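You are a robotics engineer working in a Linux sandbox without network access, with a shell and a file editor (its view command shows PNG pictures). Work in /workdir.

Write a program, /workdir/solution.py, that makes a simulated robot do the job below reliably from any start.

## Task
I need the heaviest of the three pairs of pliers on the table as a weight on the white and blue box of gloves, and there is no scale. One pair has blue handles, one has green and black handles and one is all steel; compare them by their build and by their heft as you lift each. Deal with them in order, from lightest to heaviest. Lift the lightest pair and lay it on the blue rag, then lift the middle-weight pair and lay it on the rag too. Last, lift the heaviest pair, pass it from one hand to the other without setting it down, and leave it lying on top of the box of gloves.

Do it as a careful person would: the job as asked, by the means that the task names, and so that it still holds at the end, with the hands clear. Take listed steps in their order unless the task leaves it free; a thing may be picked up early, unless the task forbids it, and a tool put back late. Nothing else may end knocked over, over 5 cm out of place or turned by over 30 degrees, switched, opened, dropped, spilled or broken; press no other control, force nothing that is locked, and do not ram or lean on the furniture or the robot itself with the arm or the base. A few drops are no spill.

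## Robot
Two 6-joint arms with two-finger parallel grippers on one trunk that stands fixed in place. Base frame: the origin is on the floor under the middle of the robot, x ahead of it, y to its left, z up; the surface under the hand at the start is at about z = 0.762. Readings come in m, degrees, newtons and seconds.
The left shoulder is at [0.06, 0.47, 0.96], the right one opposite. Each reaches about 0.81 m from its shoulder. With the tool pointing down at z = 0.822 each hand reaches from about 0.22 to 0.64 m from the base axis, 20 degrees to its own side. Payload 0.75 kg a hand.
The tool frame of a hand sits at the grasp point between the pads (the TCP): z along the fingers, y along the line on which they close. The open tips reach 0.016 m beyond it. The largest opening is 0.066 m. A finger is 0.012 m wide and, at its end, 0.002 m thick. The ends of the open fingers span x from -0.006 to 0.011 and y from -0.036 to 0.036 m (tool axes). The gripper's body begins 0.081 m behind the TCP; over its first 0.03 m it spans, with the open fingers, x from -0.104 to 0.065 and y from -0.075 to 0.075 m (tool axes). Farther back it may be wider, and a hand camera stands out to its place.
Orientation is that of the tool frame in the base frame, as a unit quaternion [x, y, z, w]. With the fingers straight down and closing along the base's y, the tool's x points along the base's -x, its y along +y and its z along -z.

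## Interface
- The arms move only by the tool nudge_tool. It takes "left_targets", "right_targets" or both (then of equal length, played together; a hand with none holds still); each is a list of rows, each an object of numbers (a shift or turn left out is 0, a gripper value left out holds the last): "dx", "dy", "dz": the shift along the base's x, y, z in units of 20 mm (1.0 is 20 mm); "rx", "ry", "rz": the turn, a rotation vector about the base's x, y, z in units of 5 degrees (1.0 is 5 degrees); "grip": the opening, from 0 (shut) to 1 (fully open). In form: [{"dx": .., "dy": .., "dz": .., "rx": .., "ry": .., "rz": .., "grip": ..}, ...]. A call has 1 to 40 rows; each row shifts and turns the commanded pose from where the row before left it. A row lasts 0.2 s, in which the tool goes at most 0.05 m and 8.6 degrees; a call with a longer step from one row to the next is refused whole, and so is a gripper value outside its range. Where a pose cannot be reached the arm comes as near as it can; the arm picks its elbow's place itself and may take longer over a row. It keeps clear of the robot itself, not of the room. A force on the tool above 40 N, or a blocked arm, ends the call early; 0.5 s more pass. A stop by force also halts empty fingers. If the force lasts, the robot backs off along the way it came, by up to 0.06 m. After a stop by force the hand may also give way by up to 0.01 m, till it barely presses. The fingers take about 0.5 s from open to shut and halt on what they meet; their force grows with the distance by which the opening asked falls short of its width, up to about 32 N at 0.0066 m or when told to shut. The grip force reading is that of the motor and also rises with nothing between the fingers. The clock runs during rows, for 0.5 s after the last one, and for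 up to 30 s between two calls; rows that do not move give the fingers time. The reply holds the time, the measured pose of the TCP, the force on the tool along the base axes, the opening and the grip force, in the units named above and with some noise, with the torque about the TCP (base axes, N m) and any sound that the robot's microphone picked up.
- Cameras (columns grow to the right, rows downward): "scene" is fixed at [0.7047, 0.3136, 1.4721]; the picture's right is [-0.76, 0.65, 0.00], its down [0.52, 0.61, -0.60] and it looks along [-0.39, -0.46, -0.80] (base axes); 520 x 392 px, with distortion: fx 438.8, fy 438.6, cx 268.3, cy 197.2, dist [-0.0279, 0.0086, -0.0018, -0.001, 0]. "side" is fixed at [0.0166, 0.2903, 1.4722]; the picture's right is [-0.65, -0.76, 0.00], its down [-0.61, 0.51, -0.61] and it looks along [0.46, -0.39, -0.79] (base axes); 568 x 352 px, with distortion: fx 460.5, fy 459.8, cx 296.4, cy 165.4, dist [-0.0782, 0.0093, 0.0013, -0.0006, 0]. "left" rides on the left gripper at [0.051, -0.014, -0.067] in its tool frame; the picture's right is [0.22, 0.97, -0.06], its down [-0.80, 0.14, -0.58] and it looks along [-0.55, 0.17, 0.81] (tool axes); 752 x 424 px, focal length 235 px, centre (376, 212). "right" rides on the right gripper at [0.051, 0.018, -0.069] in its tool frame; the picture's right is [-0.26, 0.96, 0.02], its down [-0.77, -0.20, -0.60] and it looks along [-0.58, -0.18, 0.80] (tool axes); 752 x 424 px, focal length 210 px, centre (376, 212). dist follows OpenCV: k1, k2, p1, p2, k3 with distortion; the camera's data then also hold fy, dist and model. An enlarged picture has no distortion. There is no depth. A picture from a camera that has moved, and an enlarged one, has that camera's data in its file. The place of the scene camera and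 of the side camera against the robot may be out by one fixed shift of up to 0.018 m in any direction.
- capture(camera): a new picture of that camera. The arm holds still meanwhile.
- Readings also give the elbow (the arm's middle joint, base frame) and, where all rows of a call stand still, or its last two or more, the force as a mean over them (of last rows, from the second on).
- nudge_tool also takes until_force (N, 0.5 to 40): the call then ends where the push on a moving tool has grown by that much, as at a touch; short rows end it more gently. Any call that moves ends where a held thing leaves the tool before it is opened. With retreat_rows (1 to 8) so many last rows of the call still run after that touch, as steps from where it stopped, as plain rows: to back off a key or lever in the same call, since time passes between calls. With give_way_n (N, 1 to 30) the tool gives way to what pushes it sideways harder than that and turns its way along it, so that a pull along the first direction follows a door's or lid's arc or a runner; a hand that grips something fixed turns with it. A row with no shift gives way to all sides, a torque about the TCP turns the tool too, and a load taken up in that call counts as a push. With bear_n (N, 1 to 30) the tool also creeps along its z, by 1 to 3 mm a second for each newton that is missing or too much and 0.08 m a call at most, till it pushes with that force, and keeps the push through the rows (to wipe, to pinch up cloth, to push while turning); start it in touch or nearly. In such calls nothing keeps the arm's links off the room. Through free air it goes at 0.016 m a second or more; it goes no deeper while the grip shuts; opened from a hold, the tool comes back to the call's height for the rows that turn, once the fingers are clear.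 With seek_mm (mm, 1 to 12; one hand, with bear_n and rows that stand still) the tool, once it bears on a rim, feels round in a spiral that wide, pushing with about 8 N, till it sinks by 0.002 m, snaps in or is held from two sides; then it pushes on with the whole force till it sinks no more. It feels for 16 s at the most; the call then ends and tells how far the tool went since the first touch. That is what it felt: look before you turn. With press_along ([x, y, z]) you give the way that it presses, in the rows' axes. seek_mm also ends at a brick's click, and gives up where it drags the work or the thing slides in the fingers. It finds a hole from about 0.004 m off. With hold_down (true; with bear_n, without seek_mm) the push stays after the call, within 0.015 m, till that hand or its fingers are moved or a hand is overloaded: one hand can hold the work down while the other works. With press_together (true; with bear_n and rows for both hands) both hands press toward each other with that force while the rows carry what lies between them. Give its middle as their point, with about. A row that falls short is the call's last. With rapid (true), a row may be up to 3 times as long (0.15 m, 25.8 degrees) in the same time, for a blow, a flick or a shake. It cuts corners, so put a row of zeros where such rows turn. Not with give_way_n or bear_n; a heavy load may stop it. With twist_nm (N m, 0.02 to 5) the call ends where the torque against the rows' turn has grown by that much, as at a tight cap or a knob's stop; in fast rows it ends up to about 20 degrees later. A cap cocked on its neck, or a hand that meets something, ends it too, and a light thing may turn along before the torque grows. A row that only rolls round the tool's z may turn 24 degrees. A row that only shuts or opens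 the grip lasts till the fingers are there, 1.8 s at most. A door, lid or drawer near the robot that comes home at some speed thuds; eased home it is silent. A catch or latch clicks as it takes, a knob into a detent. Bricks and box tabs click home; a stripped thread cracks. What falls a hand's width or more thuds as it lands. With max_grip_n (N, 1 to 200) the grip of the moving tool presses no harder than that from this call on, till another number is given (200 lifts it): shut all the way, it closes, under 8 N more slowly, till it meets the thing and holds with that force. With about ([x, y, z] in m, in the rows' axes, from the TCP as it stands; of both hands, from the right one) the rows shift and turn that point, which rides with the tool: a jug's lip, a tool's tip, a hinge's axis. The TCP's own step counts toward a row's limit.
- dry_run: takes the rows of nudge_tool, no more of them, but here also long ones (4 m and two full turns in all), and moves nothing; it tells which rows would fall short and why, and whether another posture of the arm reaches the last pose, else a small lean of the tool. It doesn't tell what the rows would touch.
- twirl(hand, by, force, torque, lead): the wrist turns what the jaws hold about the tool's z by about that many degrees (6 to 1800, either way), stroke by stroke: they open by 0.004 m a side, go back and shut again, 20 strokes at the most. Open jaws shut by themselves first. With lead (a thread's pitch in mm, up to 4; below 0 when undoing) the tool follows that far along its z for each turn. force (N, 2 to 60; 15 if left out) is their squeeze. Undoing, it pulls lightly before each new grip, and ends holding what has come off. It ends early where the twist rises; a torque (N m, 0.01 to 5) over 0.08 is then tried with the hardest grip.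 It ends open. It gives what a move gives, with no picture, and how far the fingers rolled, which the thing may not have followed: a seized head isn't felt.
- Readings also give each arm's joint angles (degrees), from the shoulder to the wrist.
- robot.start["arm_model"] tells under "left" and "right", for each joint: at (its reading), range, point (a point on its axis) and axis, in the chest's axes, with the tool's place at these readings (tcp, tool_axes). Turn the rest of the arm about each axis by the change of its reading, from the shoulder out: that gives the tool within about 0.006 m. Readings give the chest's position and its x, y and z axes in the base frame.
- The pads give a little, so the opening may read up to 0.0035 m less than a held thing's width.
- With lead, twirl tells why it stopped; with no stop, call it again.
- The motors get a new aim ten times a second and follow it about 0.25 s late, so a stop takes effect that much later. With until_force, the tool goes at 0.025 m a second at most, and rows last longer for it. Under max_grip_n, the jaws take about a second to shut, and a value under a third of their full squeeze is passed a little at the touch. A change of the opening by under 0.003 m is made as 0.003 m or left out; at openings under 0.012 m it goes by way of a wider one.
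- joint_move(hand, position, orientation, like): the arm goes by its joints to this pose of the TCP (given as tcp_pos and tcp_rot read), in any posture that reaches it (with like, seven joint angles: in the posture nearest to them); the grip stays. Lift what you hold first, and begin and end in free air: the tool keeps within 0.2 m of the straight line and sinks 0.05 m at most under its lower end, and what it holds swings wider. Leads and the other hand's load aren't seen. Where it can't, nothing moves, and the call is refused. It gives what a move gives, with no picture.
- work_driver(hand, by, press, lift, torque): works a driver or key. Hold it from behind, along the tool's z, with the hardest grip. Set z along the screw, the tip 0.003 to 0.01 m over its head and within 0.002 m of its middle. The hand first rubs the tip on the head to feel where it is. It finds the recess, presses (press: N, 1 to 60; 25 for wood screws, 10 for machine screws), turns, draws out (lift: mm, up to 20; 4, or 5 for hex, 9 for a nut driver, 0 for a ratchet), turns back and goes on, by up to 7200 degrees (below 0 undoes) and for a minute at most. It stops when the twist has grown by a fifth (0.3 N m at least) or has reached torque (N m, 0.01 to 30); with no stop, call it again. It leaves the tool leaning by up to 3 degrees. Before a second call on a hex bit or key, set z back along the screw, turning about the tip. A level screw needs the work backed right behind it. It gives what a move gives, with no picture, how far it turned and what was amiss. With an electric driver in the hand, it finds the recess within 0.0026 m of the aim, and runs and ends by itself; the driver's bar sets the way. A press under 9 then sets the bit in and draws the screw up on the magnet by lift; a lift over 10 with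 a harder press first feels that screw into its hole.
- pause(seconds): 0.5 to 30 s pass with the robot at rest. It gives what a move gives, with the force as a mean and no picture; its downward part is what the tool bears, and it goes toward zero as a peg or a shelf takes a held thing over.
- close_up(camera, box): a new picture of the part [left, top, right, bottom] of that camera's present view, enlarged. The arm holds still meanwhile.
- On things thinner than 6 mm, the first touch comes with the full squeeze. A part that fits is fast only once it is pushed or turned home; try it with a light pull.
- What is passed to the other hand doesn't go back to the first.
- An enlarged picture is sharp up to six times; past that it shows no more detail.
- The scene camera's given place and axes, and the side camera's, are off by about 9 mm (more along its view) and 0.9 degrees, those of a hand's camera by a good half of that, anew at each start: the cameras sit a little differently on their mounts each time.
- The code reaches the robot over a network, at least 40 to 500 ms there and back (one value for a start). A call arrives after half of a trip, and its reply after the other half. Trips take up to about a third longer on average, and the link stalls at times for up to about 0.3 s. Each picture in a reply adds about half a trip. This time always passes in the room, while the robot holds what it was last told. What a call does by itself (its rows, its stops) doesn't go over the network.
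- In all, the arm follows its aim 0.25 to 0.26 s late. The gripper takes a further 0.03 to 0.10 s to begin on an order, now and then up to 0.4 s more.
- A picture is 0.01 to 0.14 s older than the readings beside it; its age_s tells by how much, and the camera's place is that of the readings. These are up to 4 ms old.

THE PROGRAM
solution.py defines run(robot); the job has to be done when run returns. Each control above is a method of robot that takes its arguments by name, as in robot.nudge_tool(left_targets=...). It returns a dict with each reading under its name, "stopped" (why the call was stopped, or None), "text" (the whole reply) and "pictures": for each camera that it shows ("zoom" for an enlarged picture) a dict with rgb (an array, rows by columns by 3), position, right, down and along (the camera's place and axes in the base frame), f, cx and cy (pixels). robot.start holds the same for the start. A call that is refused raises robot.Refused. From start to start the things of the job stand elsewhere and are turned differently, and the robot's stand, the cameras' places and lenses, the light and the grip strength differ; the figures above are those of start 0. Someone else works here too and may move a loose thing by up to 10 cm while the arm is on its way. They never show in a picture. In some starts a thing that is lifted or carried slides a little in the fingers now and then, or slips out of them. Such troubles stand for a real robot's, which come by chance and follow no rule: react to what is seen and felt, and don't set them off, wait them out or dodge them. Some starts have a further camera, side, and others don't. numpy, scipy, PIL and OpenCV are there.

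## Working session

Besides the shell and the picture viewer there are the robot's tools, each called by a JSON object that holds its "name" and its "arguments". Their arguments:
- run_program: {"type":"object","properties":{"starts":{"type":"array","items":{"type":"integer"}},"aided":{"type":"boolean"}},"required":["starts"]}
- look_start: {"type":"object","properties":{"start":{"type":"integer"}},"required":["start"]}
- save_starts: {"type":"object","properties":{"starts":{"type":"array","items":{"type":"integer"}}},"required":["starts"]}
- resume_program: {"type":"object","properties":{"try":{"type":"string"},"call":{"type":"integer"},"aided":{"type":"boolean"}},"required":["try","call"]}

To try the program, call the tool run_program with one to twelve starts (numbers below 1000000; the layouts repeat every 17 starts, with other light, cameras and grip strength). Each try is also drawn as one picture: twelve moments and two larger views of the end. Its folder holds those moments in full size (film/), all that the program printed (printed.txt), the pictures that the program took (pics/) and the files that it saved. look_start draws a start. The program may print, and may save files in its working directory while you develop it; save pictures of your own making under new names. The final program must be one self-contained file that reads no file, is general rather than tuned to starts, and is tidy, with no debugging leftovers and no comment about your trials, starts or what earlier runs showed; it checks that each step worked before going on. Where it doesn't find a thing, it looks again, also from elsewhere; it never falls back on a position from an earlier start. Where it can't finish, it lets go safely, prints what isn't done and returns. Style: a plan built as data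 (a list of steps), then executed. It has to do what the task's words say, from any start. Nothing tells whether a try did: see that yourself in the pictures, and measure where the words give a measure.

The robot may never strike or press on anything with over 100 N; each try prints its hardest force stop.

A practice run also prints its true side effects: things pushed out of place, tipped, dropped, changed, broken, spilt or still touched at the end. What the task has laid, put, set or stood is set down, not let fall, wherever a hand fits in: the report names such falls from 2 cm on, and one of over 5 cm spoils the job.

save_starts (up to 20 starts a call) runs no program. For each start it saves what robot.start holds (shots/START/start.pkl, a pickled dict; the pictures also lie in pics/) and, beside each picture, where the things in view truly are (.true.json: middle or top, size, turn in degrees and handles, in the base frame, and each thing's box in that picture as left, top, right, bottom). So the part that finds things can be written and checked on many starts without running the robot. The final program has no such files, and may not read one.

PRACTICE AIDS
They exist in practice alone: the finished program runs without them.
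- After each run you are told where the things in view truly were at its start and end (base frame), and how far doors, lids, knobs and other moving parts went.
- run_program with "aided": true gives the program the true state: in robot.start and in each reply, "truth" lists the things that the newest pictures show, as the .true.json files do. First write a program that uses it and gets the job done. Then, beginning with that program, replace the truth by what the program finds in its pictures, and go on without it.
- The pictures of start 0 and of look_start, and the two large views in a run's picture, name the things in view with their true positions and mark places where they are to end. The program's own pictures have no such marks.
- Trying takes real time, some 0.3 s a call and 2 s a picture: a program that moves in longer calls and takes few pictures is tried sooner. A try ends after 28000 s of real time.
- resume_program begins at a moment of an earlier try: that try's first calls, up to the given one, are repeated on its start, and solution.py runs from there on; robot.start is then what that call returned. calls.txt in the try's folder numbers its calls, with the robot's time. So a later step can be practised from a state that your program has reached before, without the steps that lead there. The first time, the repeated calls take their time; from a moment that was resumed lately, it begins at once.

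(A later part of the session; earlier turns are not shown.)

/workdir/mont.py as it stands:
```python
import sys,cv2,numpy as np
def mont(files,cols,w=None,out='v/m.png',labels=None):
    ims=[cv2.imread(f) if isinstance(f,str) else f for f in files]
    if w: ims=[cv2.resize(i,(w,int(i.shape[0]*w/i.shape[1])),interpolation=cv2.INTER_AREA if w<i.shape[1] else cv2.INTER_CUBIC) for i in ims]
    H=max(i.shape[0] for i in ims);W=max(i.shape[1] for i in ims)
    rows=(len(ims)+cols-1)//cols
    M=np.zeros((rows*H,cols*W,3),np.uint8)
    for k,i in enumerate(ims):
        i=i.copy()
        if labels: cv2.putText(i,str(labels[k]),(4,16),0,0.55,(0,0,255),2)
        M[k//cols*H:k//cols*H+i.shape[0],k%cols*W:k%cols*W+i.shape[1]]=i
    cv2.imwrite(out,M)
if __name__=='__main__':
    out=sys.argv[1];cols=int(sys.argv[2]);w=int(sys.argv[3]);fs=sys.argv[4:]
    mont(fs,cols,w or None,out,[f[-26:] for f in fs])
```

View /workdir/v/a.png

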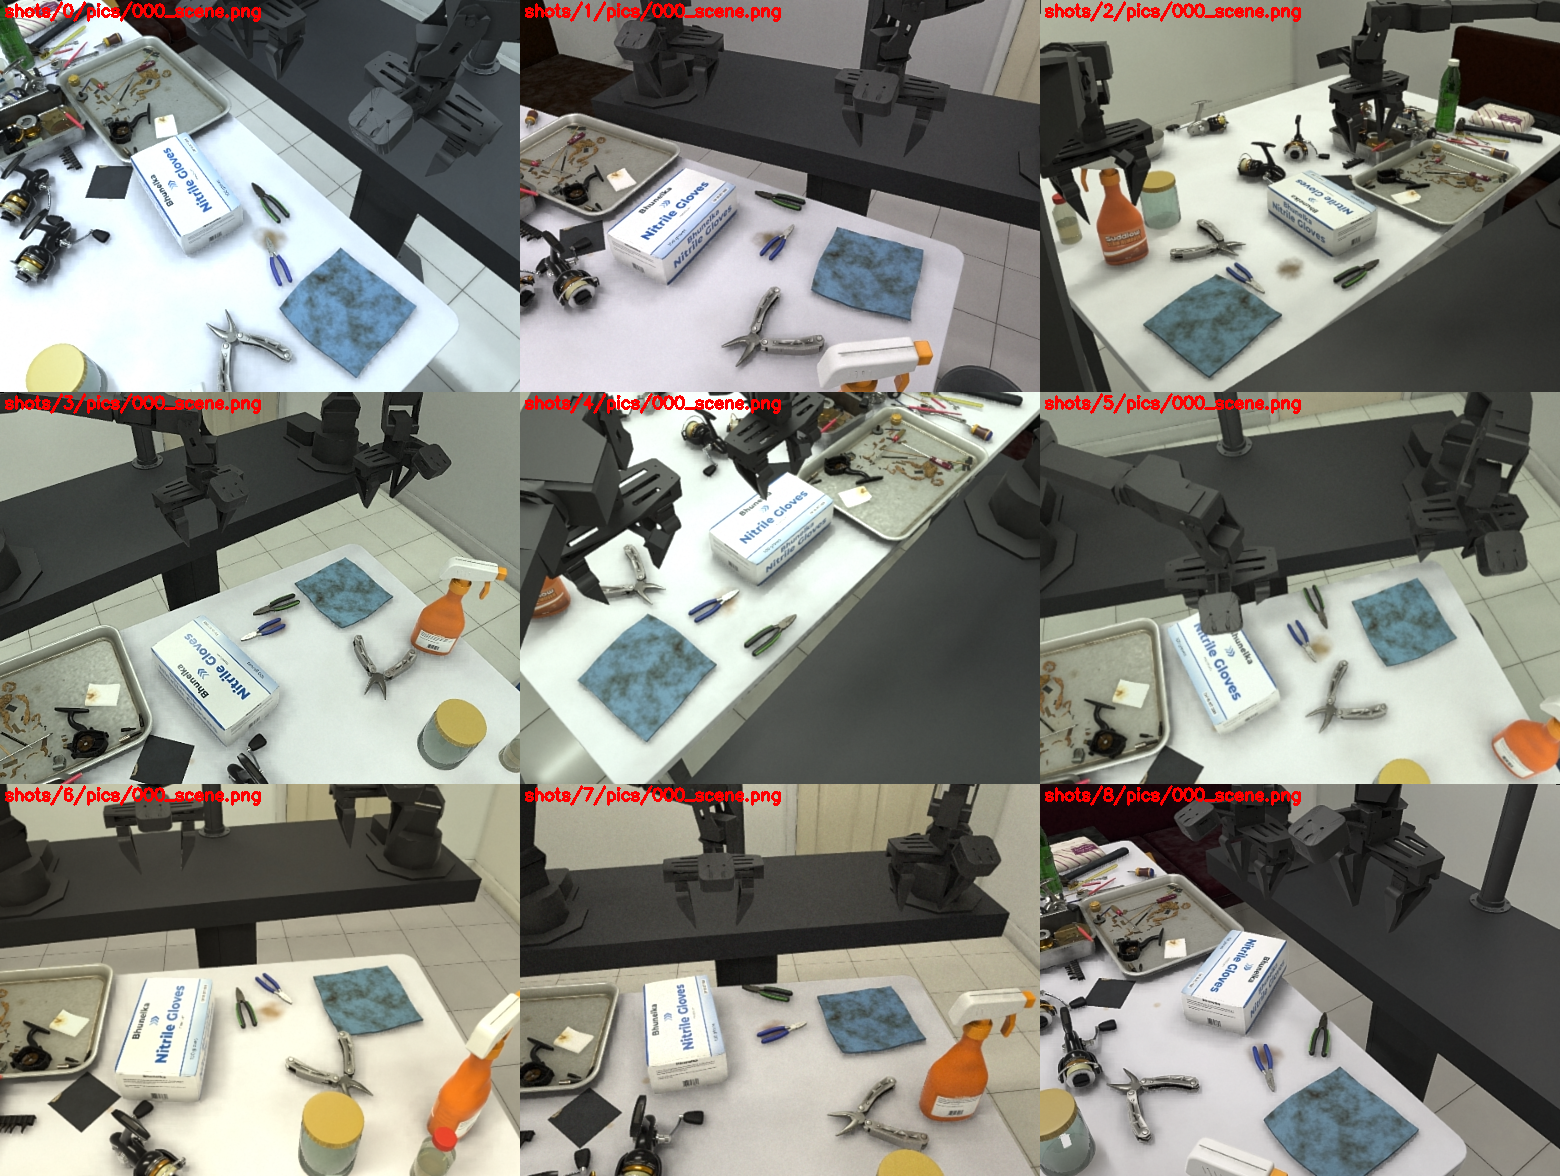

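View /workdir/v/b.png

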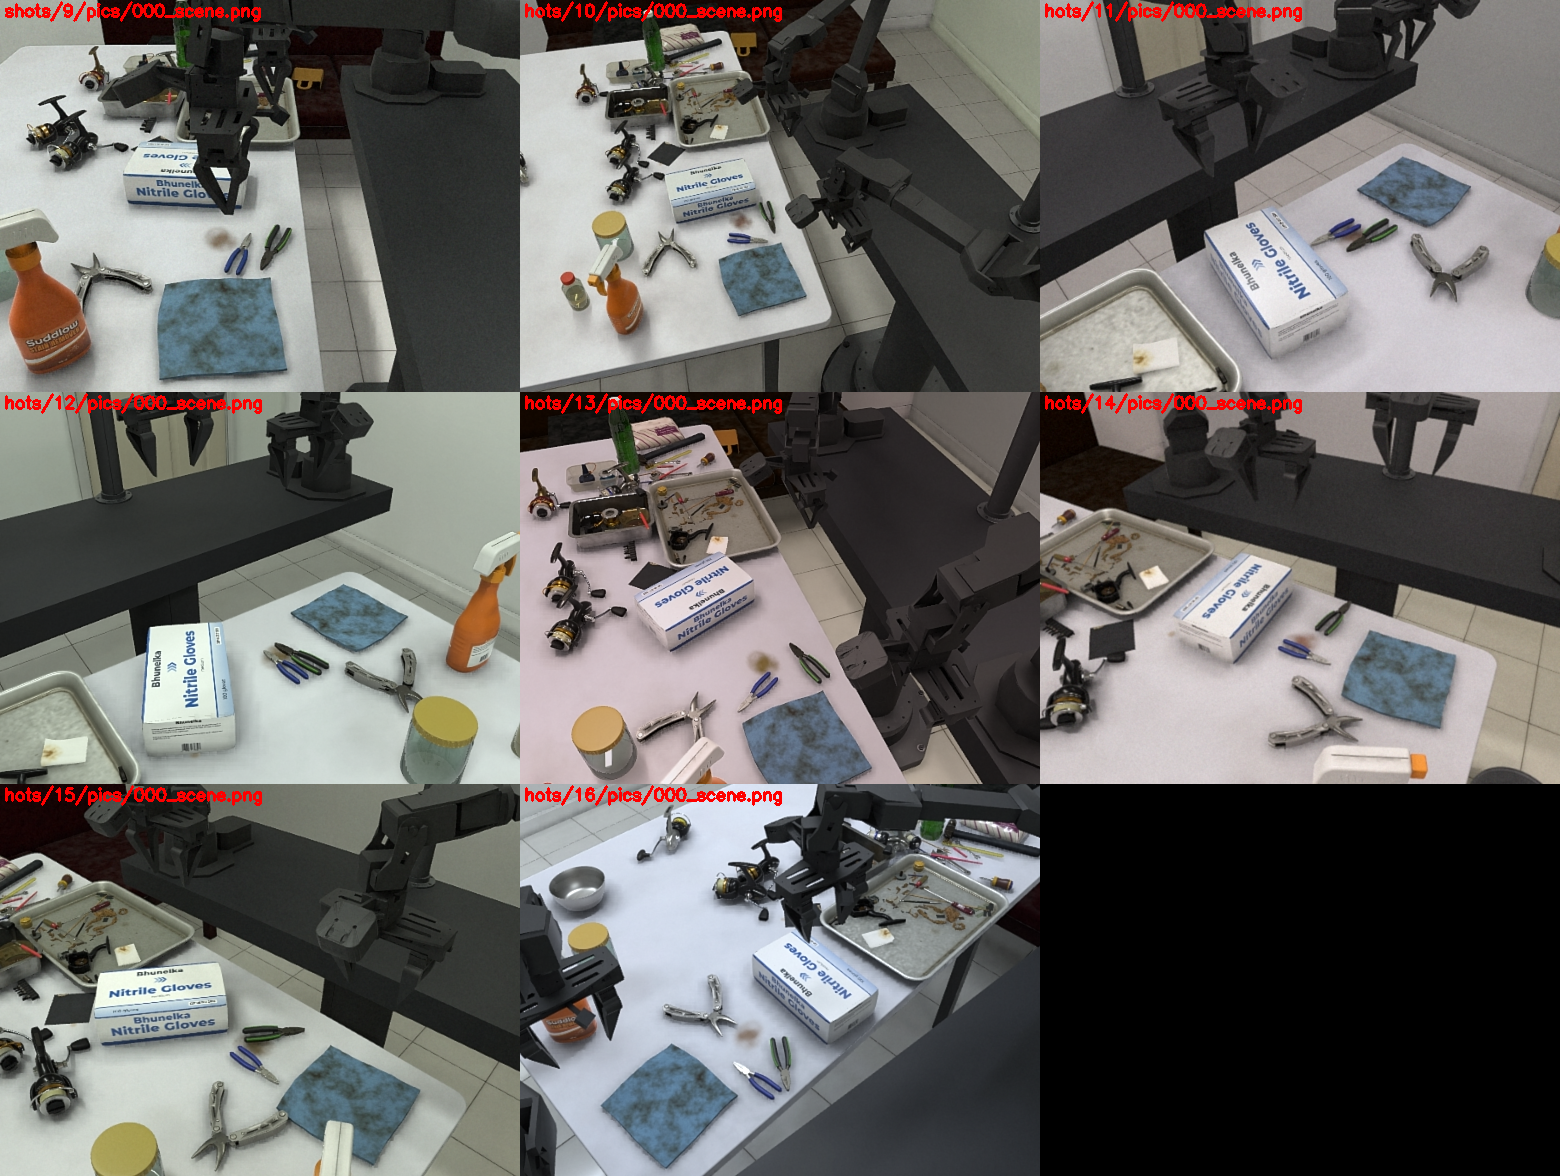

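View /workdir/runs/002_start1/pics/000_scene.png

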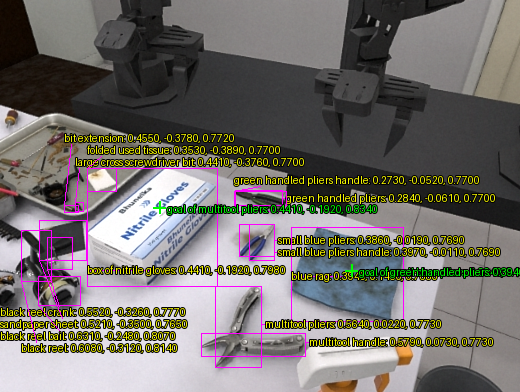

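```bash
cd /workdir; cat > solution.py <<'E'
import numpy as np, cv2, pickle
def proj(p,X):
    d=np.array(X)-p['position']; z=d@p['along']
    return p['cx']+p['f']*(d@p['right'])/z, p['cy']+p['f']*(d@p['down'])/z
def run(robot):
    s=robot.start
    print([a for a in dir(robot)])
    T={t['name']:t for t in (s['truth']['things'] if isinstance(s['truth'],dict) else s['truth'])}
    print(s['truth'])
    for n in ['small blue pliers','green handled pliers','multitool pliers']:
        for c in ('scene','side'):
            u,v=proj(s['pictures'][c],T[n]['centre'])
            r=robot.close_up(camera=c,box=[int(u-60),int(v-45),int(u+60),int(v+45)])
            print({k:v for k,v in r.items() if k not in('pictures','truth')})
            print({k:{a:(b if a!='rgb' else b.shape) for a,b in p.items()} for k,p in r['pictures'].items()})
    for h in ('left','right'):
        u,v=proj(s['pictures']['scene'],np.array(s[h+'_tcp_pos'])+[0,0,.06])
        try: r=robot.close_up(camera='scene',box=[int(u-100),max(0,int(v-75)),int(u+100),int(v+75)])
        except robot.Refused as e: print(e)
    r=robot.nudge_tool(left_targets=[{'dz':1}])
    print(r['text'],list(r),list(r['pictures']))
    r=robot.dry_run(left_targets=[{'dx':10},{'dx':10},{'dx':10},{'rz':30}])
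    print(r)
    r=robot.pause(seconds=1)
    print(r['text'],list(r),list(r['pictures']))
E
```

```text
(no output)
```

{"name": "run_program", "arguments": {"starts": [3], "aided": true}}

```text
start 3: the program ran to its end; ended at 4 s after 11 calls; force stops 0; side effects: none; picture: runs/003_start3/film.png
truly, at the start (base frame, m): small blue pliers middle [0.438, -0.034, 0.759], turned 85.0 degrees; blue rag middle [0.441, 0.181, 0.759], its own corners [[0.358, 0.26, 0.758], [0.362, 0.102, 0.759], [0.519, 0.104, 0.762], [0.516, 0.261, 0.759]], 100% lying open; green handled pliers middle [0.398, 0.027, 0.76], turned 82.0 degrees; multitool pliers middle [0.619, 0.088, 0.763], turned 118.0 degrees; box of nitrile gloves middle [0.49, -0.177, 0.788], turned -171.0 degrees; small blue pliers handle middle [0.428, -0.024, 0.759], turned to 0.0 degrees (shut 0.0, open 32.0); cleaner spray trigger middle [0.679, 0.254, 0.936], turned to -0.0 degrees (shut 0.0, open 20.0); green handled pliers handle middle [0.388, 0.038, 0.76], turned to 0.0 degrees (shut 0.0, open 32.0); cleaner spray middle [0.655, 0.236, 0.868], turned -143.0 degrees; multitool handle middle [0.651, 0.13, 0.764], turned to 0.0 degrees (shut 42.0, open 0.0); medium flat screwdriver bit middle [0.482, -0.318, 0.761], turned 130.0 degrees; folded used tissue middle [0.399, -0.357, 0.76], its own corners [[0.395, -0.324, 0.758], [0.393, -0.324, 0.758], [0.392, -0.324, 0.759], [0.395, -0.324, 0.759]], 29% lying open; large cross screwdriver bit middle [0.487, -0.344, 0.761], turned 180.0 degrees; bit extension middle [0.501, -0.346, 0.762], turned -93.0 degrees; black reel crank middle [0.641, -0.185, 0.767], turned to 0.0 degrees (shut 0.0, open 360.0); sandpaper sheet middle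 [0.567, -0.318, 0.756], its own corners [[0.571, -0.261, 0.756], [0.51, -0.318, 0.756], [0.564, -0.375, 0.756], [0.624, -0.318, 0.756]], 100% lying open
truly, at the end (base frame, m): small blue pliers middle [0.438, -0.034, 0.759], turned 85.0 degrees; blue rag middle [0.441, 0.181, 0.759], its own corners [[0.358, 0.26, 0.758], [0.362, 0.102, 0.759], [0.519, 0.104, 0.762], [0.516, 0.261, 0.759]], 100% lying open; green handled pliers middle [0.398, 0.027, 0.76], turned 82.0 degrees; multitool pliers middle [0.619, 0.088, 0.763], turned 118.0 degrees; box of nitrile gloves middle [0.49, -0.177, 0.788], turned -171.0 degrees; small blue pliers handle middle [0.428, -0.024, 0.759], turned to 0.0 degrees (shut 0.0, open 32.0); green handled pliers handle middle [0.388, 0.038, 0.76], turned to 0.0 degrees (shut 0.0, open 32.0); cleaner spray trigger middle [0.679, 0.254, 0.936], turned to -0.0 degrees (shut 0.0, open 20.0); cleaner spray middle [0.655, 0.236, 0.868], turned -143.0 degrees; multitool handle middle [0.651, 0.13, 0.764], turned to 0.0 degrees (shut 42.0, open 0.0); medium flat screwdriver bit middle [0.482, -0.318, 0.761], turned 130.0 degrees; folded used tissue middle [0.399, -0.357, 0.76], its own corners [[0.395, -0.324, 0.758], [0.393, -0.324, 0.758], [0.392, -0.324, 0.759], [0.395, -0.324, 0.759]], 29% lying open; large cross screwdriver bit middle [0.487, -0.344, 0.761], turned 180.0 degrees; bit extension middle [0.501, -0.346, 0.762], turned -93.0 degrees; black reel crank middle [0.641, -0.185, 0.767], turned to 0.0 degrees (shut 0.0, open 360.0); sandpaper sheet middle [0.567, -0.318, 0.756], its own corners [[0.571, -0.261, 0.756], [0.51, -0.318, 0.756], [0.564, -0.375, 0.756], [0.624, -0.318, 0.756]], 100% lying open
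truly, parts that move: small blue pliers handle turns from 0 (shut) to 32 (open) degrees: 0 at the start, 0 to 0 on the way, 0 at the end; cleaner spray trigger turns from 0 (shut) to 20 (open) degrees: -0 at the start, -0 to -0 on the way, -0 at the end; green handled pliers handle turns from 0 (shut) to 32 (open) degrees: 0 at the start, 0 to 0 on the way, 0 at the end; multitool handle turns from 42 (shut) to 0 (open) degrees: 0 at the start, 0 to 0 on the way, 0 at the end; black reel crank turns from 0 (shut) to 360 (open) degrees: 0 at the start, 0 to 0 on the way, 0 at the end
: [0.006, 0.007, 0.025], 'yaw': 130.0, 'tilt': 90, 'foot_top_z': [0.757, 0.764]}, {'name': 'folded used tissue', 'centre': [0.399, -0.357, 0.76], 'corners': [[0.433, -0.346, 0.759], [0.393, -0.324, 0.758], [0.367, -0.372, 0.758], [0.404, -0.393, 0.761]], 'top_z': 0.768, 'own_corners': [[0.395, -0.324, 0.758], [0.393, -0.324, 0.758], [0.392, -0.324, 0.759], [0.395, -0.324, 0.759]], 'lies_open': 0.29}, {'name': 'large cross screwdriver bit', 'centre': [0.487, -0.344, 0.761], 'size': [0.006, 0.007, 0.025], 'yaw': 180.0, 'tilt': 90, 'foot_top_z': [0.757, 0.764]}, {'name': 'bit extension', 'centre': [0.501, -0.346, 0.762], 'size': [0.01, 0.01, 0.037], 'yaw': -93.0, 'tilt': 86, 'foot_top_z': [0.756, 0.768]}, {'name': 'black reel crank', 'centre': [0.641, -0.185, 0.767], 'handles': [[0.625, -0.173, 0.762]], 'moves': 'turns', 'axis': [-0.1, 0.99, -0.08], 'pivot': [0.676, -0.229, 0.778], 'now': 0.0, 'shut_open': [0.0, 360.0]}, {'name': 'sandpaper sheet', 'centre': [0.567, -0.318, 0.756], 'corners': [[0.624, -0.318, 0.756], [0.571, -0.261, 0.756], [0.51, -0.318, 0.756], [0.564, -0.375, 0.756]], 'top_z': 0.756, 'own_corners': [[0.571, -0.261, 0.756], [0.51, -0.318, 0.756], [0.564, -0.375, 0.756], [0.624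, -0.318, 0.756]], 'lies_open': 1.0}], 'pictures': {}}
t: 4.4
left_tcp_pos: [0.4276, 0.2478, 0.9932]
left_tcp_rot: [0.0, 1.0, 0.007, -0.01]
left_wrist_force: [-10.3, 5.5, -7.3]
left_mean force: [-9.48, 4.94, -7.63]
left_wrist_torque: [-0.16, -0.42, 0.04]
left_gripper_width: 0.0661
left_gripper_force: 0.1
left_joint angles: [31.2, 15.4, 0.0, 82.3, -0.1, 83.7, 31.2]
left_elbow: [0.1771, 0.3989, 1.2331]
right_tcp_pos: [0.3385, -0.1034, 0.9767]
right_tcp_rot: [0.0, 1.0, -0.006, -0.004]
right_wrist_force: [4.4, 5.9, 4.0]
right_mean force: [4.74, 6.87, 3.53]
right_wrist_torque: [-0.33, 0.16, 0.03]
right_gripper_width: 0.0661
right_gripper_force: 0.1
right_joint angles: [52.8, 21.7, 0.0, 76.0, 0.0, 83.2, 52.7]
right_elbow: [0.161, -0.338, 1.2169]
chest position: [-0.0001, -0.0003, 0.9599]
chest axes: [[1.0, 0.0, 0.0], [0.0, 1.0, 0.0], [0.0, 0.0, 1.0]] ['stopped', 'text', 't', 'left_tcp_pos', 'left_tcp_rot', 'left_wrist_force', 'left_mean force', 'left_wrist_torque', 'left_gripper_width', 'left_gripper_force', 'left_joint angles', 'left_elbow', 'right_tcp_pos', 'right_tcp_rot', 'right_wrist_force', 'right_mean force', 'right_wrist_torque', 'right_gripper_width', 'right_gripper_force', 'right_joint angles', 'right_elbow', 'chest position', 'chest axes', 'truth', 'pictures'] []
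```

```bash
cd /workdir; ls runs/003_start3 runs/003_start3/*/; cat runs/003_start3/calls.txt; cut -c1-700 runs/003_start3/printed.txt | sed -n '1p;3,4p'; grep -n "fall\|reach" runs/003_start3/printed.txt | cut -c1-1500; python3 mont.py v/a.png 3 520 runs/003_start3/pics/*zoom*.png
```

```text
runs/003_start3:
calls.txt
film
film.png
pics
printed.txt
solution.py

runs/003_start3/film/:
00_0s.png
01_0s.png
02_0s.png
03_0s.png
04_0s.png
05_0s.png
06_4s.png
07_4s.png
08_4s.png
09_4s.png
10_4s.png
11_4s.png

runs/003_start3/pics/:
000_left.json
000_left.png
000_right.json
000_right.png
000_scene.json
000_scene.png
000_side.json
000_side.png
001_zoom.json
001_zoom.png
002_zoom.json
002_zoom.png
003_zoom.json
003_zoom.png
004_zoom.json
004_zoom.png
005_zoom.json
005_zoom.png
006_zoom.json
006_zoom.png
007_zoom.json
007_zoom.png
008_zoom.json
008_zoom.png
1 0.1 s close_up
2 0.3 s close_up
3 0.6 s close_up
4 0.9 s close_up
5 1.1 s close_up
6 1.3 s close_up
7 1.5 s close_up
8 1.7 s close_up
9 2.6 s nudge_tool
10 2.8 s dry_run
11 4.4 s pause
['Refused', '__class__', '__copy__', '__deepcopy__', '__delattr__', '__dict__', '__dir__', '__doc__', '__eq__', '__firstlineno__', '__format__', '__ge__', '__getattr__', '__getattribute__', '__getstate__', '__gt__', '__hash__', '__init__', '__init_subclass__', '__le__', '__lt__', '__module__', '__ne__', '__new__', '__reduce__', '__reduce_ex__', '__repr__', '__setattr__', '__sizeof__', '__static_attributes__', '__str__', '__subclasshook__', '__weakref__', '_answer', '_n', 'start']
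{'stopped': None, 'text': '4.31 times; it has an f, cx and cy of its own', '4.31 times; it has an f, cx and cy of its own': ''}
{'zoom': {'position': array([ 0.8759, -0.3287,  1.4288]), 'right': array([0.559 , 0.8292, 0.    ]), 'down': array([ 0.6014, -0.4054, -0.6884]), 'along': array([-0.5708,  0.3848, -0.7253]), 'f': 1776.3, 'cx': 264.5, 'cy': 33.3, 'age_s': 0.114, 'rgb': (392, 520, 3)}}
35:{'stopped': None, 'text': 'left hand would fall short: row 1, 2, 3, 4 (row 1: the arm is stretched; short by 0.061 m and 0.0 degrees; no clear posture reaches the last pose from here)', 'left hand would fall short': 'row 1, 2, 3, 4 (row 1: the arm is stretched; short by 0.061 m and 0.0 degrees; no clear posture reaches the last pose from here)', 'truth': [{'name': 'small blue pliers', 'centre': [0.438, -0.034, 0.759], 'size': [0.099, 0.02, 0.008], 'yaw': 85.0, 'tilt': 1, 'foot_top_z': [0.754, 0.764]}, {'name': 'blue rag', 'centre': [0.441, 0.181, 0.759], 'corners': [[0.519, 0.104, 0.762], [0.516, 0.261, 0.759], [0.358, 0.26, 0.758], [0.362, 0.102, 0.759]], 'top_z': 0.762, 'own_corners': [[0.358, 0.26, 0.758], [0.362, 0.102, 0.759], [0.519, 0.104, 0.762], [0.516, 0.261, 0.759]], 'lies_open': 1.0}, {'name': 'green handled pliers', 'centre': [0.398, 0.027, 0.76], 'size': [0.107, 0.023, 0.01], 'yaw': 82.0, 'tilt': 1, 'foot_top_z': [0.754, 0.766]}, {'name': 'multitool pliers', 'centre': [0.619, 0.088, 0.763], 'size': [0.113, 0.097, 0.016], 'yaw': 118.0, 'tilt': 0, 'foot_top_z': [0.755, 0.771]}, {'name': 'box of nitrile gloves', 'centre': [0.49, -0.177, 0.788], 'size': [0.215, 0.122, 0.066], 'yaw': -171.0, 'tilt': 0, 'foot_top_z': [0.755, 0.821]}, {'name': 'small blue pliers handle', 'centre': [0.428, -0.024, 0.759], 'moves': 'turns', 'axis': [0.0, -0.02, 1.0], 'pivot': [0.432, -0.053, 0.759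], 'now': 0.0, 'shut_open': [0.0, 32.0]}, {'name': 'green handled pliers handle', 'centre
```

View /workdir/v/a.png

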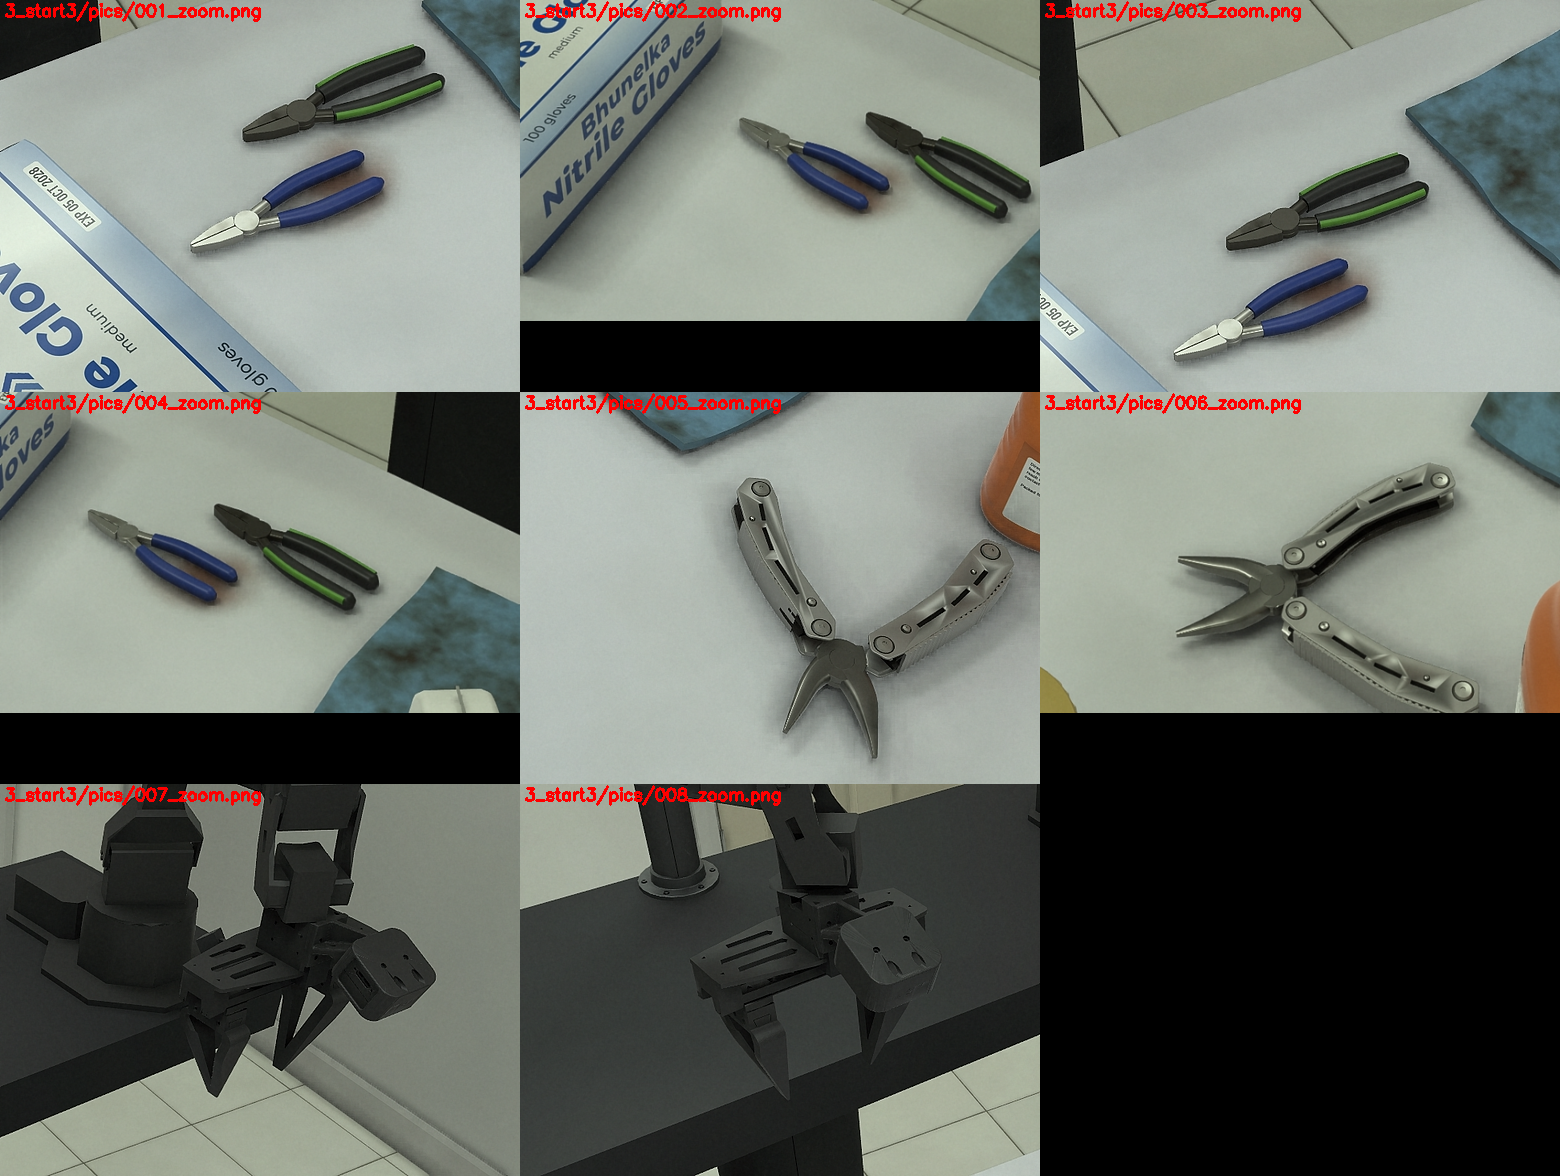

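```bash
cd /workdir; cat > lib0.py <<'E'
import numpy as np, cv2, pickle
from scipy.spatial.transform import Rotation as Rot
np.set_printoptions(precision=4,suppress=True,linewidth=200)
DOWN=np.diag([-1.,1,-1])
def Rz(a): return Rot.from_euler('z',a,degrees=True).as_matrix()
def Ry(a): return Rot.from_euler('y',a,degrees=True).as_matrix()
def Rx(a): return Rot.from_euler('x',a,degrees=True).as_matrix()
def proj(p,X):
    d=np.array(X)-p['position']; z=d@p['along']
    return p['cx']+p['f']*(d@p['right'])/z, p['cy']+p['f']*(d@p['down'])/z
class Arm:
    def __init__(s,robot,h):
        s.robot=robot;s.h=h;s.read(robot.start);s.cp=s.p.copy();s.cR=s.R.copy()
    def read(s,r):
        s.r=r;s.p=np.array(r[s.h+'_tcp_pos']);s.R=Rot.from_quat(r[s.h+'_tcp_rot']).as_matrix()
        s.F=np.array(r[s.h+'_wrist_force']);s.w=r[s.h+'_gripper_width'];s.q=np.array(r[s.h+'_joint angles'])
    def go(s,p=None,R=None,grip=None,step=0.03,hold=0,**kw):
        p=s.cp if p is None else np.array(p,float);R=s.cR if R is None else R
        rv=Rot.from_matrix(R@s.cR.T).as_rotvec(degrees=True);d=p-s.cp
        n=min(40-hold,max(1,int(np.ceil(max(np.linalg.norm(d)/step,np.linalg.norm(rv)/7)))))
        row=dict(zip(['dx','dy','dz','rx','ry','rz'],map(float,np.r_[d/n/.02,rv/n/5])))
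        if grip is not None: row['grip']=grip
        r=s.robot.nudge_tool(**{s.h+'_targets':[row]*n+[{}]*hold},**kw)
        s.cp=p.copy();s.cR=R;s.read(r);return r
    def show(s,tag=''):
        print(tag,'t',s.r['t'],'p',s.p,'err',np.round((s.p-s.cp)*1000,1),np.round(Rot.from_matrix(s.R@s.cR.T).as_rotvec(degrees=True),1),'F',s.F,s.r[s.h+'_wrist_torque'],'w',s.w,s.r[s.h+'_gripper_force'],s.r['stopped'] or '')
E
cat > solution.py <<'E'
from lib0 import *
def run(robot):
    s=robot.start
    T={t['name']:t for t in s['truth']}
    L=Arm(robot,'left');R=Arm(robot,'right')
    log=[]
    def cap(A):
        r=robot.capture(camera=A.h); log.append((A.h,A.r,r))
    R.go([0.3,-0.35,1.05]);R.show('R')
    for p,yaw,lean in [([.38,.12,.95],0,0),([.38,.12,.90],0,0),([.38,.12,.86],0,0),([.38,.12,.90],0,0),([.42,.12,.90],0,0),([.38,.08,.90],0,0),([.38,.12,.90],0,0),([.38,.12,.90],-45,0),([.38,.12,.90],-90,0),([.42,.08,.90],-45,25),([.42,.08,.90],45,0),([.42,.08,.90],100,0),([.3,.25,.90],-45,0)]:
        L.go(p,Rz(yaw)@Ry(-lean)@DOWN,hold=2);L.show('L');cap(L)
    print(list(log[-1][2]),log[-1][2]['truth'][0])
    L.go([.5,.04,.81],Rz(-45)@Ry(-20)@DOWN,grip=.6);L.show()
    for i in range(16):
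        L.go(L.cp+[0,0,-.004]);L.show('dn')
    for i in range(8):
        L.go(L.cp+[0,0,.004]);L.show('up')
    L.go(L.cp+[0,0,.03]);L.show('up')
    r=L.go(L.cp+[0,0,-.06],step=.004,until_force=6);L.show('uf');print(r['text'][:300])
    r=robot.nudge_tool(left_targets=[{}]*2);L.read(r);L.show('still')
    r=robot.nudge_tool(left_targets=[{'dz':1}]*6);L.read(r);L.show('up120')
    L.cp=L.p.copy()
    L.go([.3,.35,1.0])
    for p,yaw,lean in [([.36,-.05,.95],0,0),([.36,-.05,.91],0,0),([.36,-.05,.91],45,0),([.36,-.05,.91],90,0),([.42,.04,.91],45,25),([.36,-.05,.91],-45,0)]:
        R.go(p,Rz(yaw)@Ry(-lean)@DOWN,hold=2);R.show('R');cap(R)
    pickle.dump((s,log),open('log.pkl','wb'))
E
```

```text
(no output)
```

{"name": "run_program", "arguments": {"starts": [3], "aided": true}}

```text
start 3: the program crashed; ended at 0 s after 0 calls; force stops 0; side effects: none; picture: runs/004_start3/film.png
truly, at the start (base frame, m): small blue pliers middle [0.438, -0.034, 0.759], turned 85.0 degrees; blue rag middle [0.441, 0.181, 0.759], its own corners [[0.358, 0.26, 0.758], [0.362, 0.102, 0.759], [0.519, 0.104, 0.762], [0.516, 0.261, 0.759]], 100% lying open; green handled pliers middle [0.398, 0.027, 0.76], turned 82.0 degrees; multitool pliers middle [0.619, 0.088, 0.763], turned 118.0 degrees; box of nitrile gloves middle [0.49, -0.177, 0.788], turned -171.0 degrees; small blue pliers handle middle [0.428, -0.024, 0.759], turned to 0.0 degrees (shut 0.0, open 32.0); cleaner spray trigger middle [0.679, 0.254, 0.936], turned to -0.0 degrees (shut 0.0, open 20.0); green handled pliers handle middle [0.388, 0.038, 0.76], turned to 0.0 degrees (shut 0.0, open 32.0); cleaner spray middle [0.655, 0.236, 0.868], turned -143.0 degrees; multitool handle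 middle [0.651, 0.13, 0.764], turned to 0.0 degrees (shut 42.0, open 0.0); medium flat screwdriver bit middle [0.482, -0.318, 0.761], turned 130.0 degrees; folded used tissue middle [0.399, -0.357, 0.76], its own corners [[0.395, -0.324, 0.758], [0.393, -0.324, 0.758], [0.392, -0.324, 0.759], [0.395, -0.324, 0.759]], 29% lying open; large cross screwdriver bit middle [0.487, -0.344, 0.761], turned 180.0 degrees; bit extension middle [0.501, -0.346, 0.762], turned -93.0 degrees; black reel crank middle [0.641, -0.185, 0.767], turned to 0.0 degrees (shut 0.0, open 360.0); sandpaper sheet middle [0.567, -0.318, 0.756], its own corners [[0.571, -0.261, 0.756], [0.51, -0.318, 0.756], [0.564, -0.375, 0.756], [0.624, -0.318, 0.756]], 100% lying open
truly, at the end (base frame, m): small blue pliers middle [0.438, -0.034, 0.759], turned 85.0 degrees; blue rag middle [0.441, 0.181, 0.759], its own corners [[0.358, 0.26, 0.758], [0.362, 0.102, 0.759], [0.519, 0.104, 0.762], [0.516, 0.261, 0.759]], 100% lying open; green handled pliers middle [0.398, 0.027, 0.76], turned 82.0 degrees; multitool pliers middle [0.619, 0.088, 0.763], turned 118.0 degrees; box of nitrile gloves middle [0.49, -0.177, 0.788], turned -171.0 degrees; small blue pliers handle middle [0.428, -0.024, 0.759], turned to 0.0 degrees (shut 0.0, open 32.0); cleaner spray trigger middle [0.679, 0.254, 0.936], turned to -0.0 degrees (shut 0.0, open 20.0); green handled pliers handle middle [0.388, 0.038, 0.76], turned to 0.0 degrees (shut 0.0, open 32.0); cleaner spray middle [0.655, 0.236, 0.868], turned -143.0 degrees; multitool handle middle [0.651, 0.13, 0.764], turned to 0.0 degrees (shut 42.0, open 0.0); medium flat screwdriver bit middle [0.482, -0.318, 0.761], turned 130.0 degrees; folded used tissue middle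 [0.399, -0.357, 0.76], its own corners [[0.395, -0.324, 0.758], [0.393, -0.324, 0.758], [0.392, -0.324, 0.759], [0.395, -0.324, 0.759]], 29% lying open; large cross screwdriver bit middle [0.487, -0.344, 0.761], turned 180.0 degrees; bit extension middle [0.501, -0.346, 0.762], turned -93.0 degrees; black reel crank middle [0.641, -0.185, 0.767], turned to 0.0 degrees (shut 0.0, open 360.0); sandpaper sheet middle [0.567, -0.318, 0.756], its own corners [[0.571, -0.261, 0.756], [0.51, -0.318, 0.756], [0.564, -0.375, 0.756], [0.624, -0.318, 0.756]], 100% lying open
truly, parts that move: small blue pliers handle turns from 0 (shut) to 32 (open) degrees: 0 at the start, 0 to 0 on the way, 0 at the end; cleaner spray trigger turns from 0 (shut) to 20 (open) degrees: -0 at the start, -0 to -0 on the way, -0 at the end; green handled pliers handle turns from 0 (shut) to 32 (open) degrees: 0 at the start, 0 to 0 on the way, 0 at the end; multitool handle turns from 42 (shut) to 0 (open) degrees: 0 at the start, 0 to 0 on the way, 0 at the end; black reel crank turns from 0 (shut) to 360 (open) degrees: 0 at the start, 0 to 0 on the way, 0 at the end
Traceback (most recent call last):
  File "solution.py", line 1, in <module>
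    from lib0 import *
ModuleNotFoundError: No module named 'lib0'
```

```bash
cd /workdir; tail -n +2 solution.py > exp1.py; cat lib0.py exp1.py > solution.py
```

```text
(no output)
```

{"name": "run_program", "arguments": {"starts": [3], "aided": true}}

```text
start 3: the program ran to its end; ended at 84 s after 69 calls; force stops 1, the hardest at 40 N; side effects: none; picture: runs/005_start3/film.png
truly, at the start (base frame, m): small blue pliers middle [0.438, -0.034, 0.759], turned 85.0 degrees; blue rag middle [0.441, 0.181, 0.759], its own corners [[0.358, 0.26, 0.758], [0.362, 0.102, 0.759], [0.519, 0.104, 0.762], [0.516, 0.261, 0.759]], 100% lying open; green handled pliers middle [0.398, 0.027, 0.76], turned 82.0 degrees; multitool pliers middle [0.619, 0.088, 0.763], turned 118.0 degrees; box of nitrile gloves middle [0.49, -0.177, 0.788], turned -171.0 degrees; small blue pliers handle middle [0.428, -0.024, 0.759], turned to 0.0 degrees (shut 0.0, open 32.0); cleaner spray trigger middle [0.679, 0.254, 0.936], turned to -0.0 degrees (shut 0.0, open 20.0); green handled pliers handle middle [0.388, 0.038, 0.76], turned to 0.0 degrees (shut 0.0, open 32.0); cleaner spray middle [0.655, 0.236, 0.868], turned -143.0 degrees; multitool handle middle [0.651, 0.13, 0.764], turned to 0.0 degrees (shut 42.0, open 0.0); medium flat screwdriver bit middle [0.482, -0.318, 0.761], turned 130.0 degrees; folded used tissue middle [0.399, -0.357, 0.76], its own corners [[0.395, -0.324, 0.758], [0.393, -0.324, 0.758], [0.392, -0.324, 0.759], [0.395, -0.324, 0.759]], 29% lying open; large cross screwdriver bit middle [0.487, -0.344, 0.761], turned 180.0 degrees; bit extension middle [0.501, -0.346, 0.762], turned -93.0 degrees; black reel crank middle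 [0.641, -0.185, 0.767], turned to 0.0 degrees (shut 0.0, open 360.0); sandpaper sheet middle [0.567, -0.318, 0.756], its own corners [[0.571, -0.261, 0.756], [0.51, -0.318, 0.756], [0.564, -0.375, 0.756], [0.624, -0.318, 0.756]], 100% lying open
truly, at the end (base frame, m): small blue pliers middle [0.438, -0.034, 0.759], turned 85.0 degrees; blue rag middle [0.441, 0.181, 0.759], its own corners [[0.358, 0.26, 0.758], [0.362, 0.102, 0.759], [0.519, 0.104, 0.762], [0.516, 0.261, 0.759]], 100% lying open; green handled pliers middle [0.398, 0.027, 0.76], turned 82.0 degrees; multitool pliers middle [0.619, 0.088, 0.763], turned 118.0 degrees; box of nitrile gloves middle [0.49, -0.177, 0.788], turned -171.0 degrees; small blue pliers handle middle [0.428, -0.024, 0.759], turned to 0.0 degrees (shut 0.0, open 32.0); green handled pliers handle middle [0.388, 0.038, 0.76], turned to 0.0 degrees (shut 0.0, open 32.0); medium flat screwdriver bit middle [0.482, -0.318, 0.761], turned 130.0 degrees; black reel crank middle [0.641, -0.185, 0.767], turned to 0.0 degrees (shut 0.0, open 360.0); folded used tissue middle [0.399, -0.357, 0.76], its own corners [[0.395, -0.324, 0.758], [0.393, -0.324, 0.758], [0.392, -0.324, 0.759], [0.395, -0.324, 0.759]], 29% lying open; large cross screwdriver bit middle [0.487, -0.344, 0.761], turned 180.0 degrees; multitool handle middle [0.651, 0.13, 0.764], turned to 0.0 degrees (shut 42.0, open 0.0); bit extension middle [0.501, -0.346, 0.762], turned -93.0 degrees; sandpaper sheet middle [0.567, -0.318, 0.756], its own corners [[0.571, -0.261, 0.756], [0.51, -0.318, 0.756], [0.564, -0.375, 0.756], [0.624, -0.318, 0.756]], 100% lying open; black reel middle [0.678, -0.228, 0.804], turned 6.0 degrees; cleaner spray trigger middle [0.679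, 0.254, 0.936], turned to -0.0 degrees (shut 0.0, open 20.0)
truly, parts that move: small blue pliers handle turns from 0 (shut) to 32 (open) degrees: 0 at the start, 0 to 0 on the way, 0 at the end; cleaner spray trigger turns from 0 (shut) to 20 (open) degrees: -0 at the start, -0 to -0 on the way, -0 at the end; green handled pliers handle turns from 0 (shut) to 32 (open) degrees: 0 at the start, 0 to 0 on the way, 0 at the end; multitool handle turns from 42 (shut) to 0 (open) degrees: 0 at the start, 0 to 0 on the way, 0 at the end; black reel crank turns from 0 (shut) to 360 (open) degrees: 0 at the start, 0 to 0 on the way, 0 at the end; black reel rotor turns from 0 (shut) to 360 (open) degrees: 0 at the start, 0 to 0 on the way, 0 at the end
4.0 p [0.5007 0.0419 0.7747] err [ 0.7  1.9 16.7] [-0.8  0.1 -0.5] F [ 6.5 -6.2 -5.5] [-0.28, -0.36, -0.01] w 0.0399 0.1 
up t 54.9 p [0.4994 0.0431 0.7744] err [-0.6  3.1 12.4] [-0.4  0.6 -0.5] F [-0.6 -0.3 -6.3] [-0.27, -0.34, 0.02] w 0.0399 0.1 
up t 55.8 p [0.4983 0.044  0.7745] err [-1.7  4.   8.5] [-0.1  0.9 -0.6] F [ 2.  -2.6 -7.8] [-0.19, -0.17, -0.02] w 0.0399 0.1 
up t 56.6 p [0.499  0.0438 0.7785] err [-1.   3.8  8.5] [-0.2  0.6 -0.5] F [ 7.1 -7.1 -8.5] [-0.31, -0.24, 0.02] w 0.0399 0.0 
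up t 57.5 p [0.4989 0.0437 0.7825] err [-1.1  3.7  8.5] [-0.2  0.6 -0.5] F [  7.4  -6.6 -10. ] [-0.34, -0.24, 0.02] w 0.0399 0.2 
up t 58.3 p [0.498  0.0448 0.7848] err [-2.   4.8  6.8] [ 0.   0.9 -0.6] F [-2.   2.3 -9.3] [-0.34, -0.21, 0.02] w 0.0399 0.2 
up t 59.4 p [0.5001 0.0428 0.8148] err [0.1 2.8 6.8] [-0.1  0.9 -0.6] F [-0.7  2.5 -9.1] [-0.32, -0.23, 0.06] w 0.0399 0.0 
uf t 60.6 p [0.5    0.042  0.8153] err [ 0.   2.  67.3] [-0.2  0.9 -0.6] F [-3.3  2.2 -0.2] [-0.2, -0.37, -0.02] w 0.0399 0.0 stopped in row 3 (left hand): the force on the tool changed by as much as was asked; the commanded pose now lies on the row's line, as far along as the tool got
t: 60.6
left_tcp_pos: [0.5, 0.042, 0.8153]
left_tcp_rot: [0.381, 0.909, -0.072, 0.154]
left_wrist_force: [-3.3, 2.2, -0.2]
left_wrist_torque: [-0.2, -0.37, -0.02]
left_gripper_width: 0.0399
left_gripper_force: 0.0
left_joint angles: [43.8, 49.4, 0.0, 61.3, 1.7, 49.8, -2.6]
left_elbow: [0.253, 0.286,
still t 61.7 p [0.4999 0.0421 0.8152] err [-0.1  2.1 67.2] [-0.2  0.9 -0.6] F [-4.6  2.4 -1.5] [-0.18, -0.34, 0.02] w 0.0399 0.1 
up120 t 63.5 p [0.4992 0.0422 0.9127] err [ -0.8   2.2 164.7] [ 1.3  2.6 -0.9] F [-1.8  0.6 -9.2] [-0.28, -0.17, 0.01] w 0.0399 0.0 
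R t 70.0 p [ 0.3616 -0.0479  0.9494] err [ 1.6  2.1 -0.6] [0.3 0.1 0. ] F [4.5 4.3 4.8] [-0.41, 0.22, 0.05] w 0.0661 0.1 
R t 71.6 p [ 0.3619 -0.0469  0.9148] err [1.9 3.1 4.8] [ 0.8 -0.3  0. ] F [2.5 3.9 6.6] [-0.34, 0.19, 0.0] w 0.0661 0.1 
R t 74.2 p [ 0.3601 -0.0491  0.9096] err [ 0.1  0.9 -0.4] [0.1 0.9 0.2] F [-13.8 -17.   -3.3] [0.32, -0.27, -0.06] w 0.0661 0.0 
R t 76.9 p [ 0.3609 -0.0479  0.9089] err [ 0.9  2.1 -1.1] [-0.1  1.4 -0.3] F [ -9.7 -13.4  -1.7] [0.18, -0.11, -0.07] w 0.0661 0.0 
R t 79.8 p [0.4215 0.0378 0.9064] err [ 1.5 -2.2 -3.6] [-0.2  1.1  0.6] F [-14.  -21.3  -1.9] [-0.34, 0.31, -0.02] w 0.0661 0.0 
R t 83.9 p [ 0.3621 -0.048   0.8913] err [  2.1   2.  -18.7] [-1.9  0.3  0.6] F [15.9 21.9 -1.7] [0.13, -0.26, 0.08] w 0.0661 0.1
```

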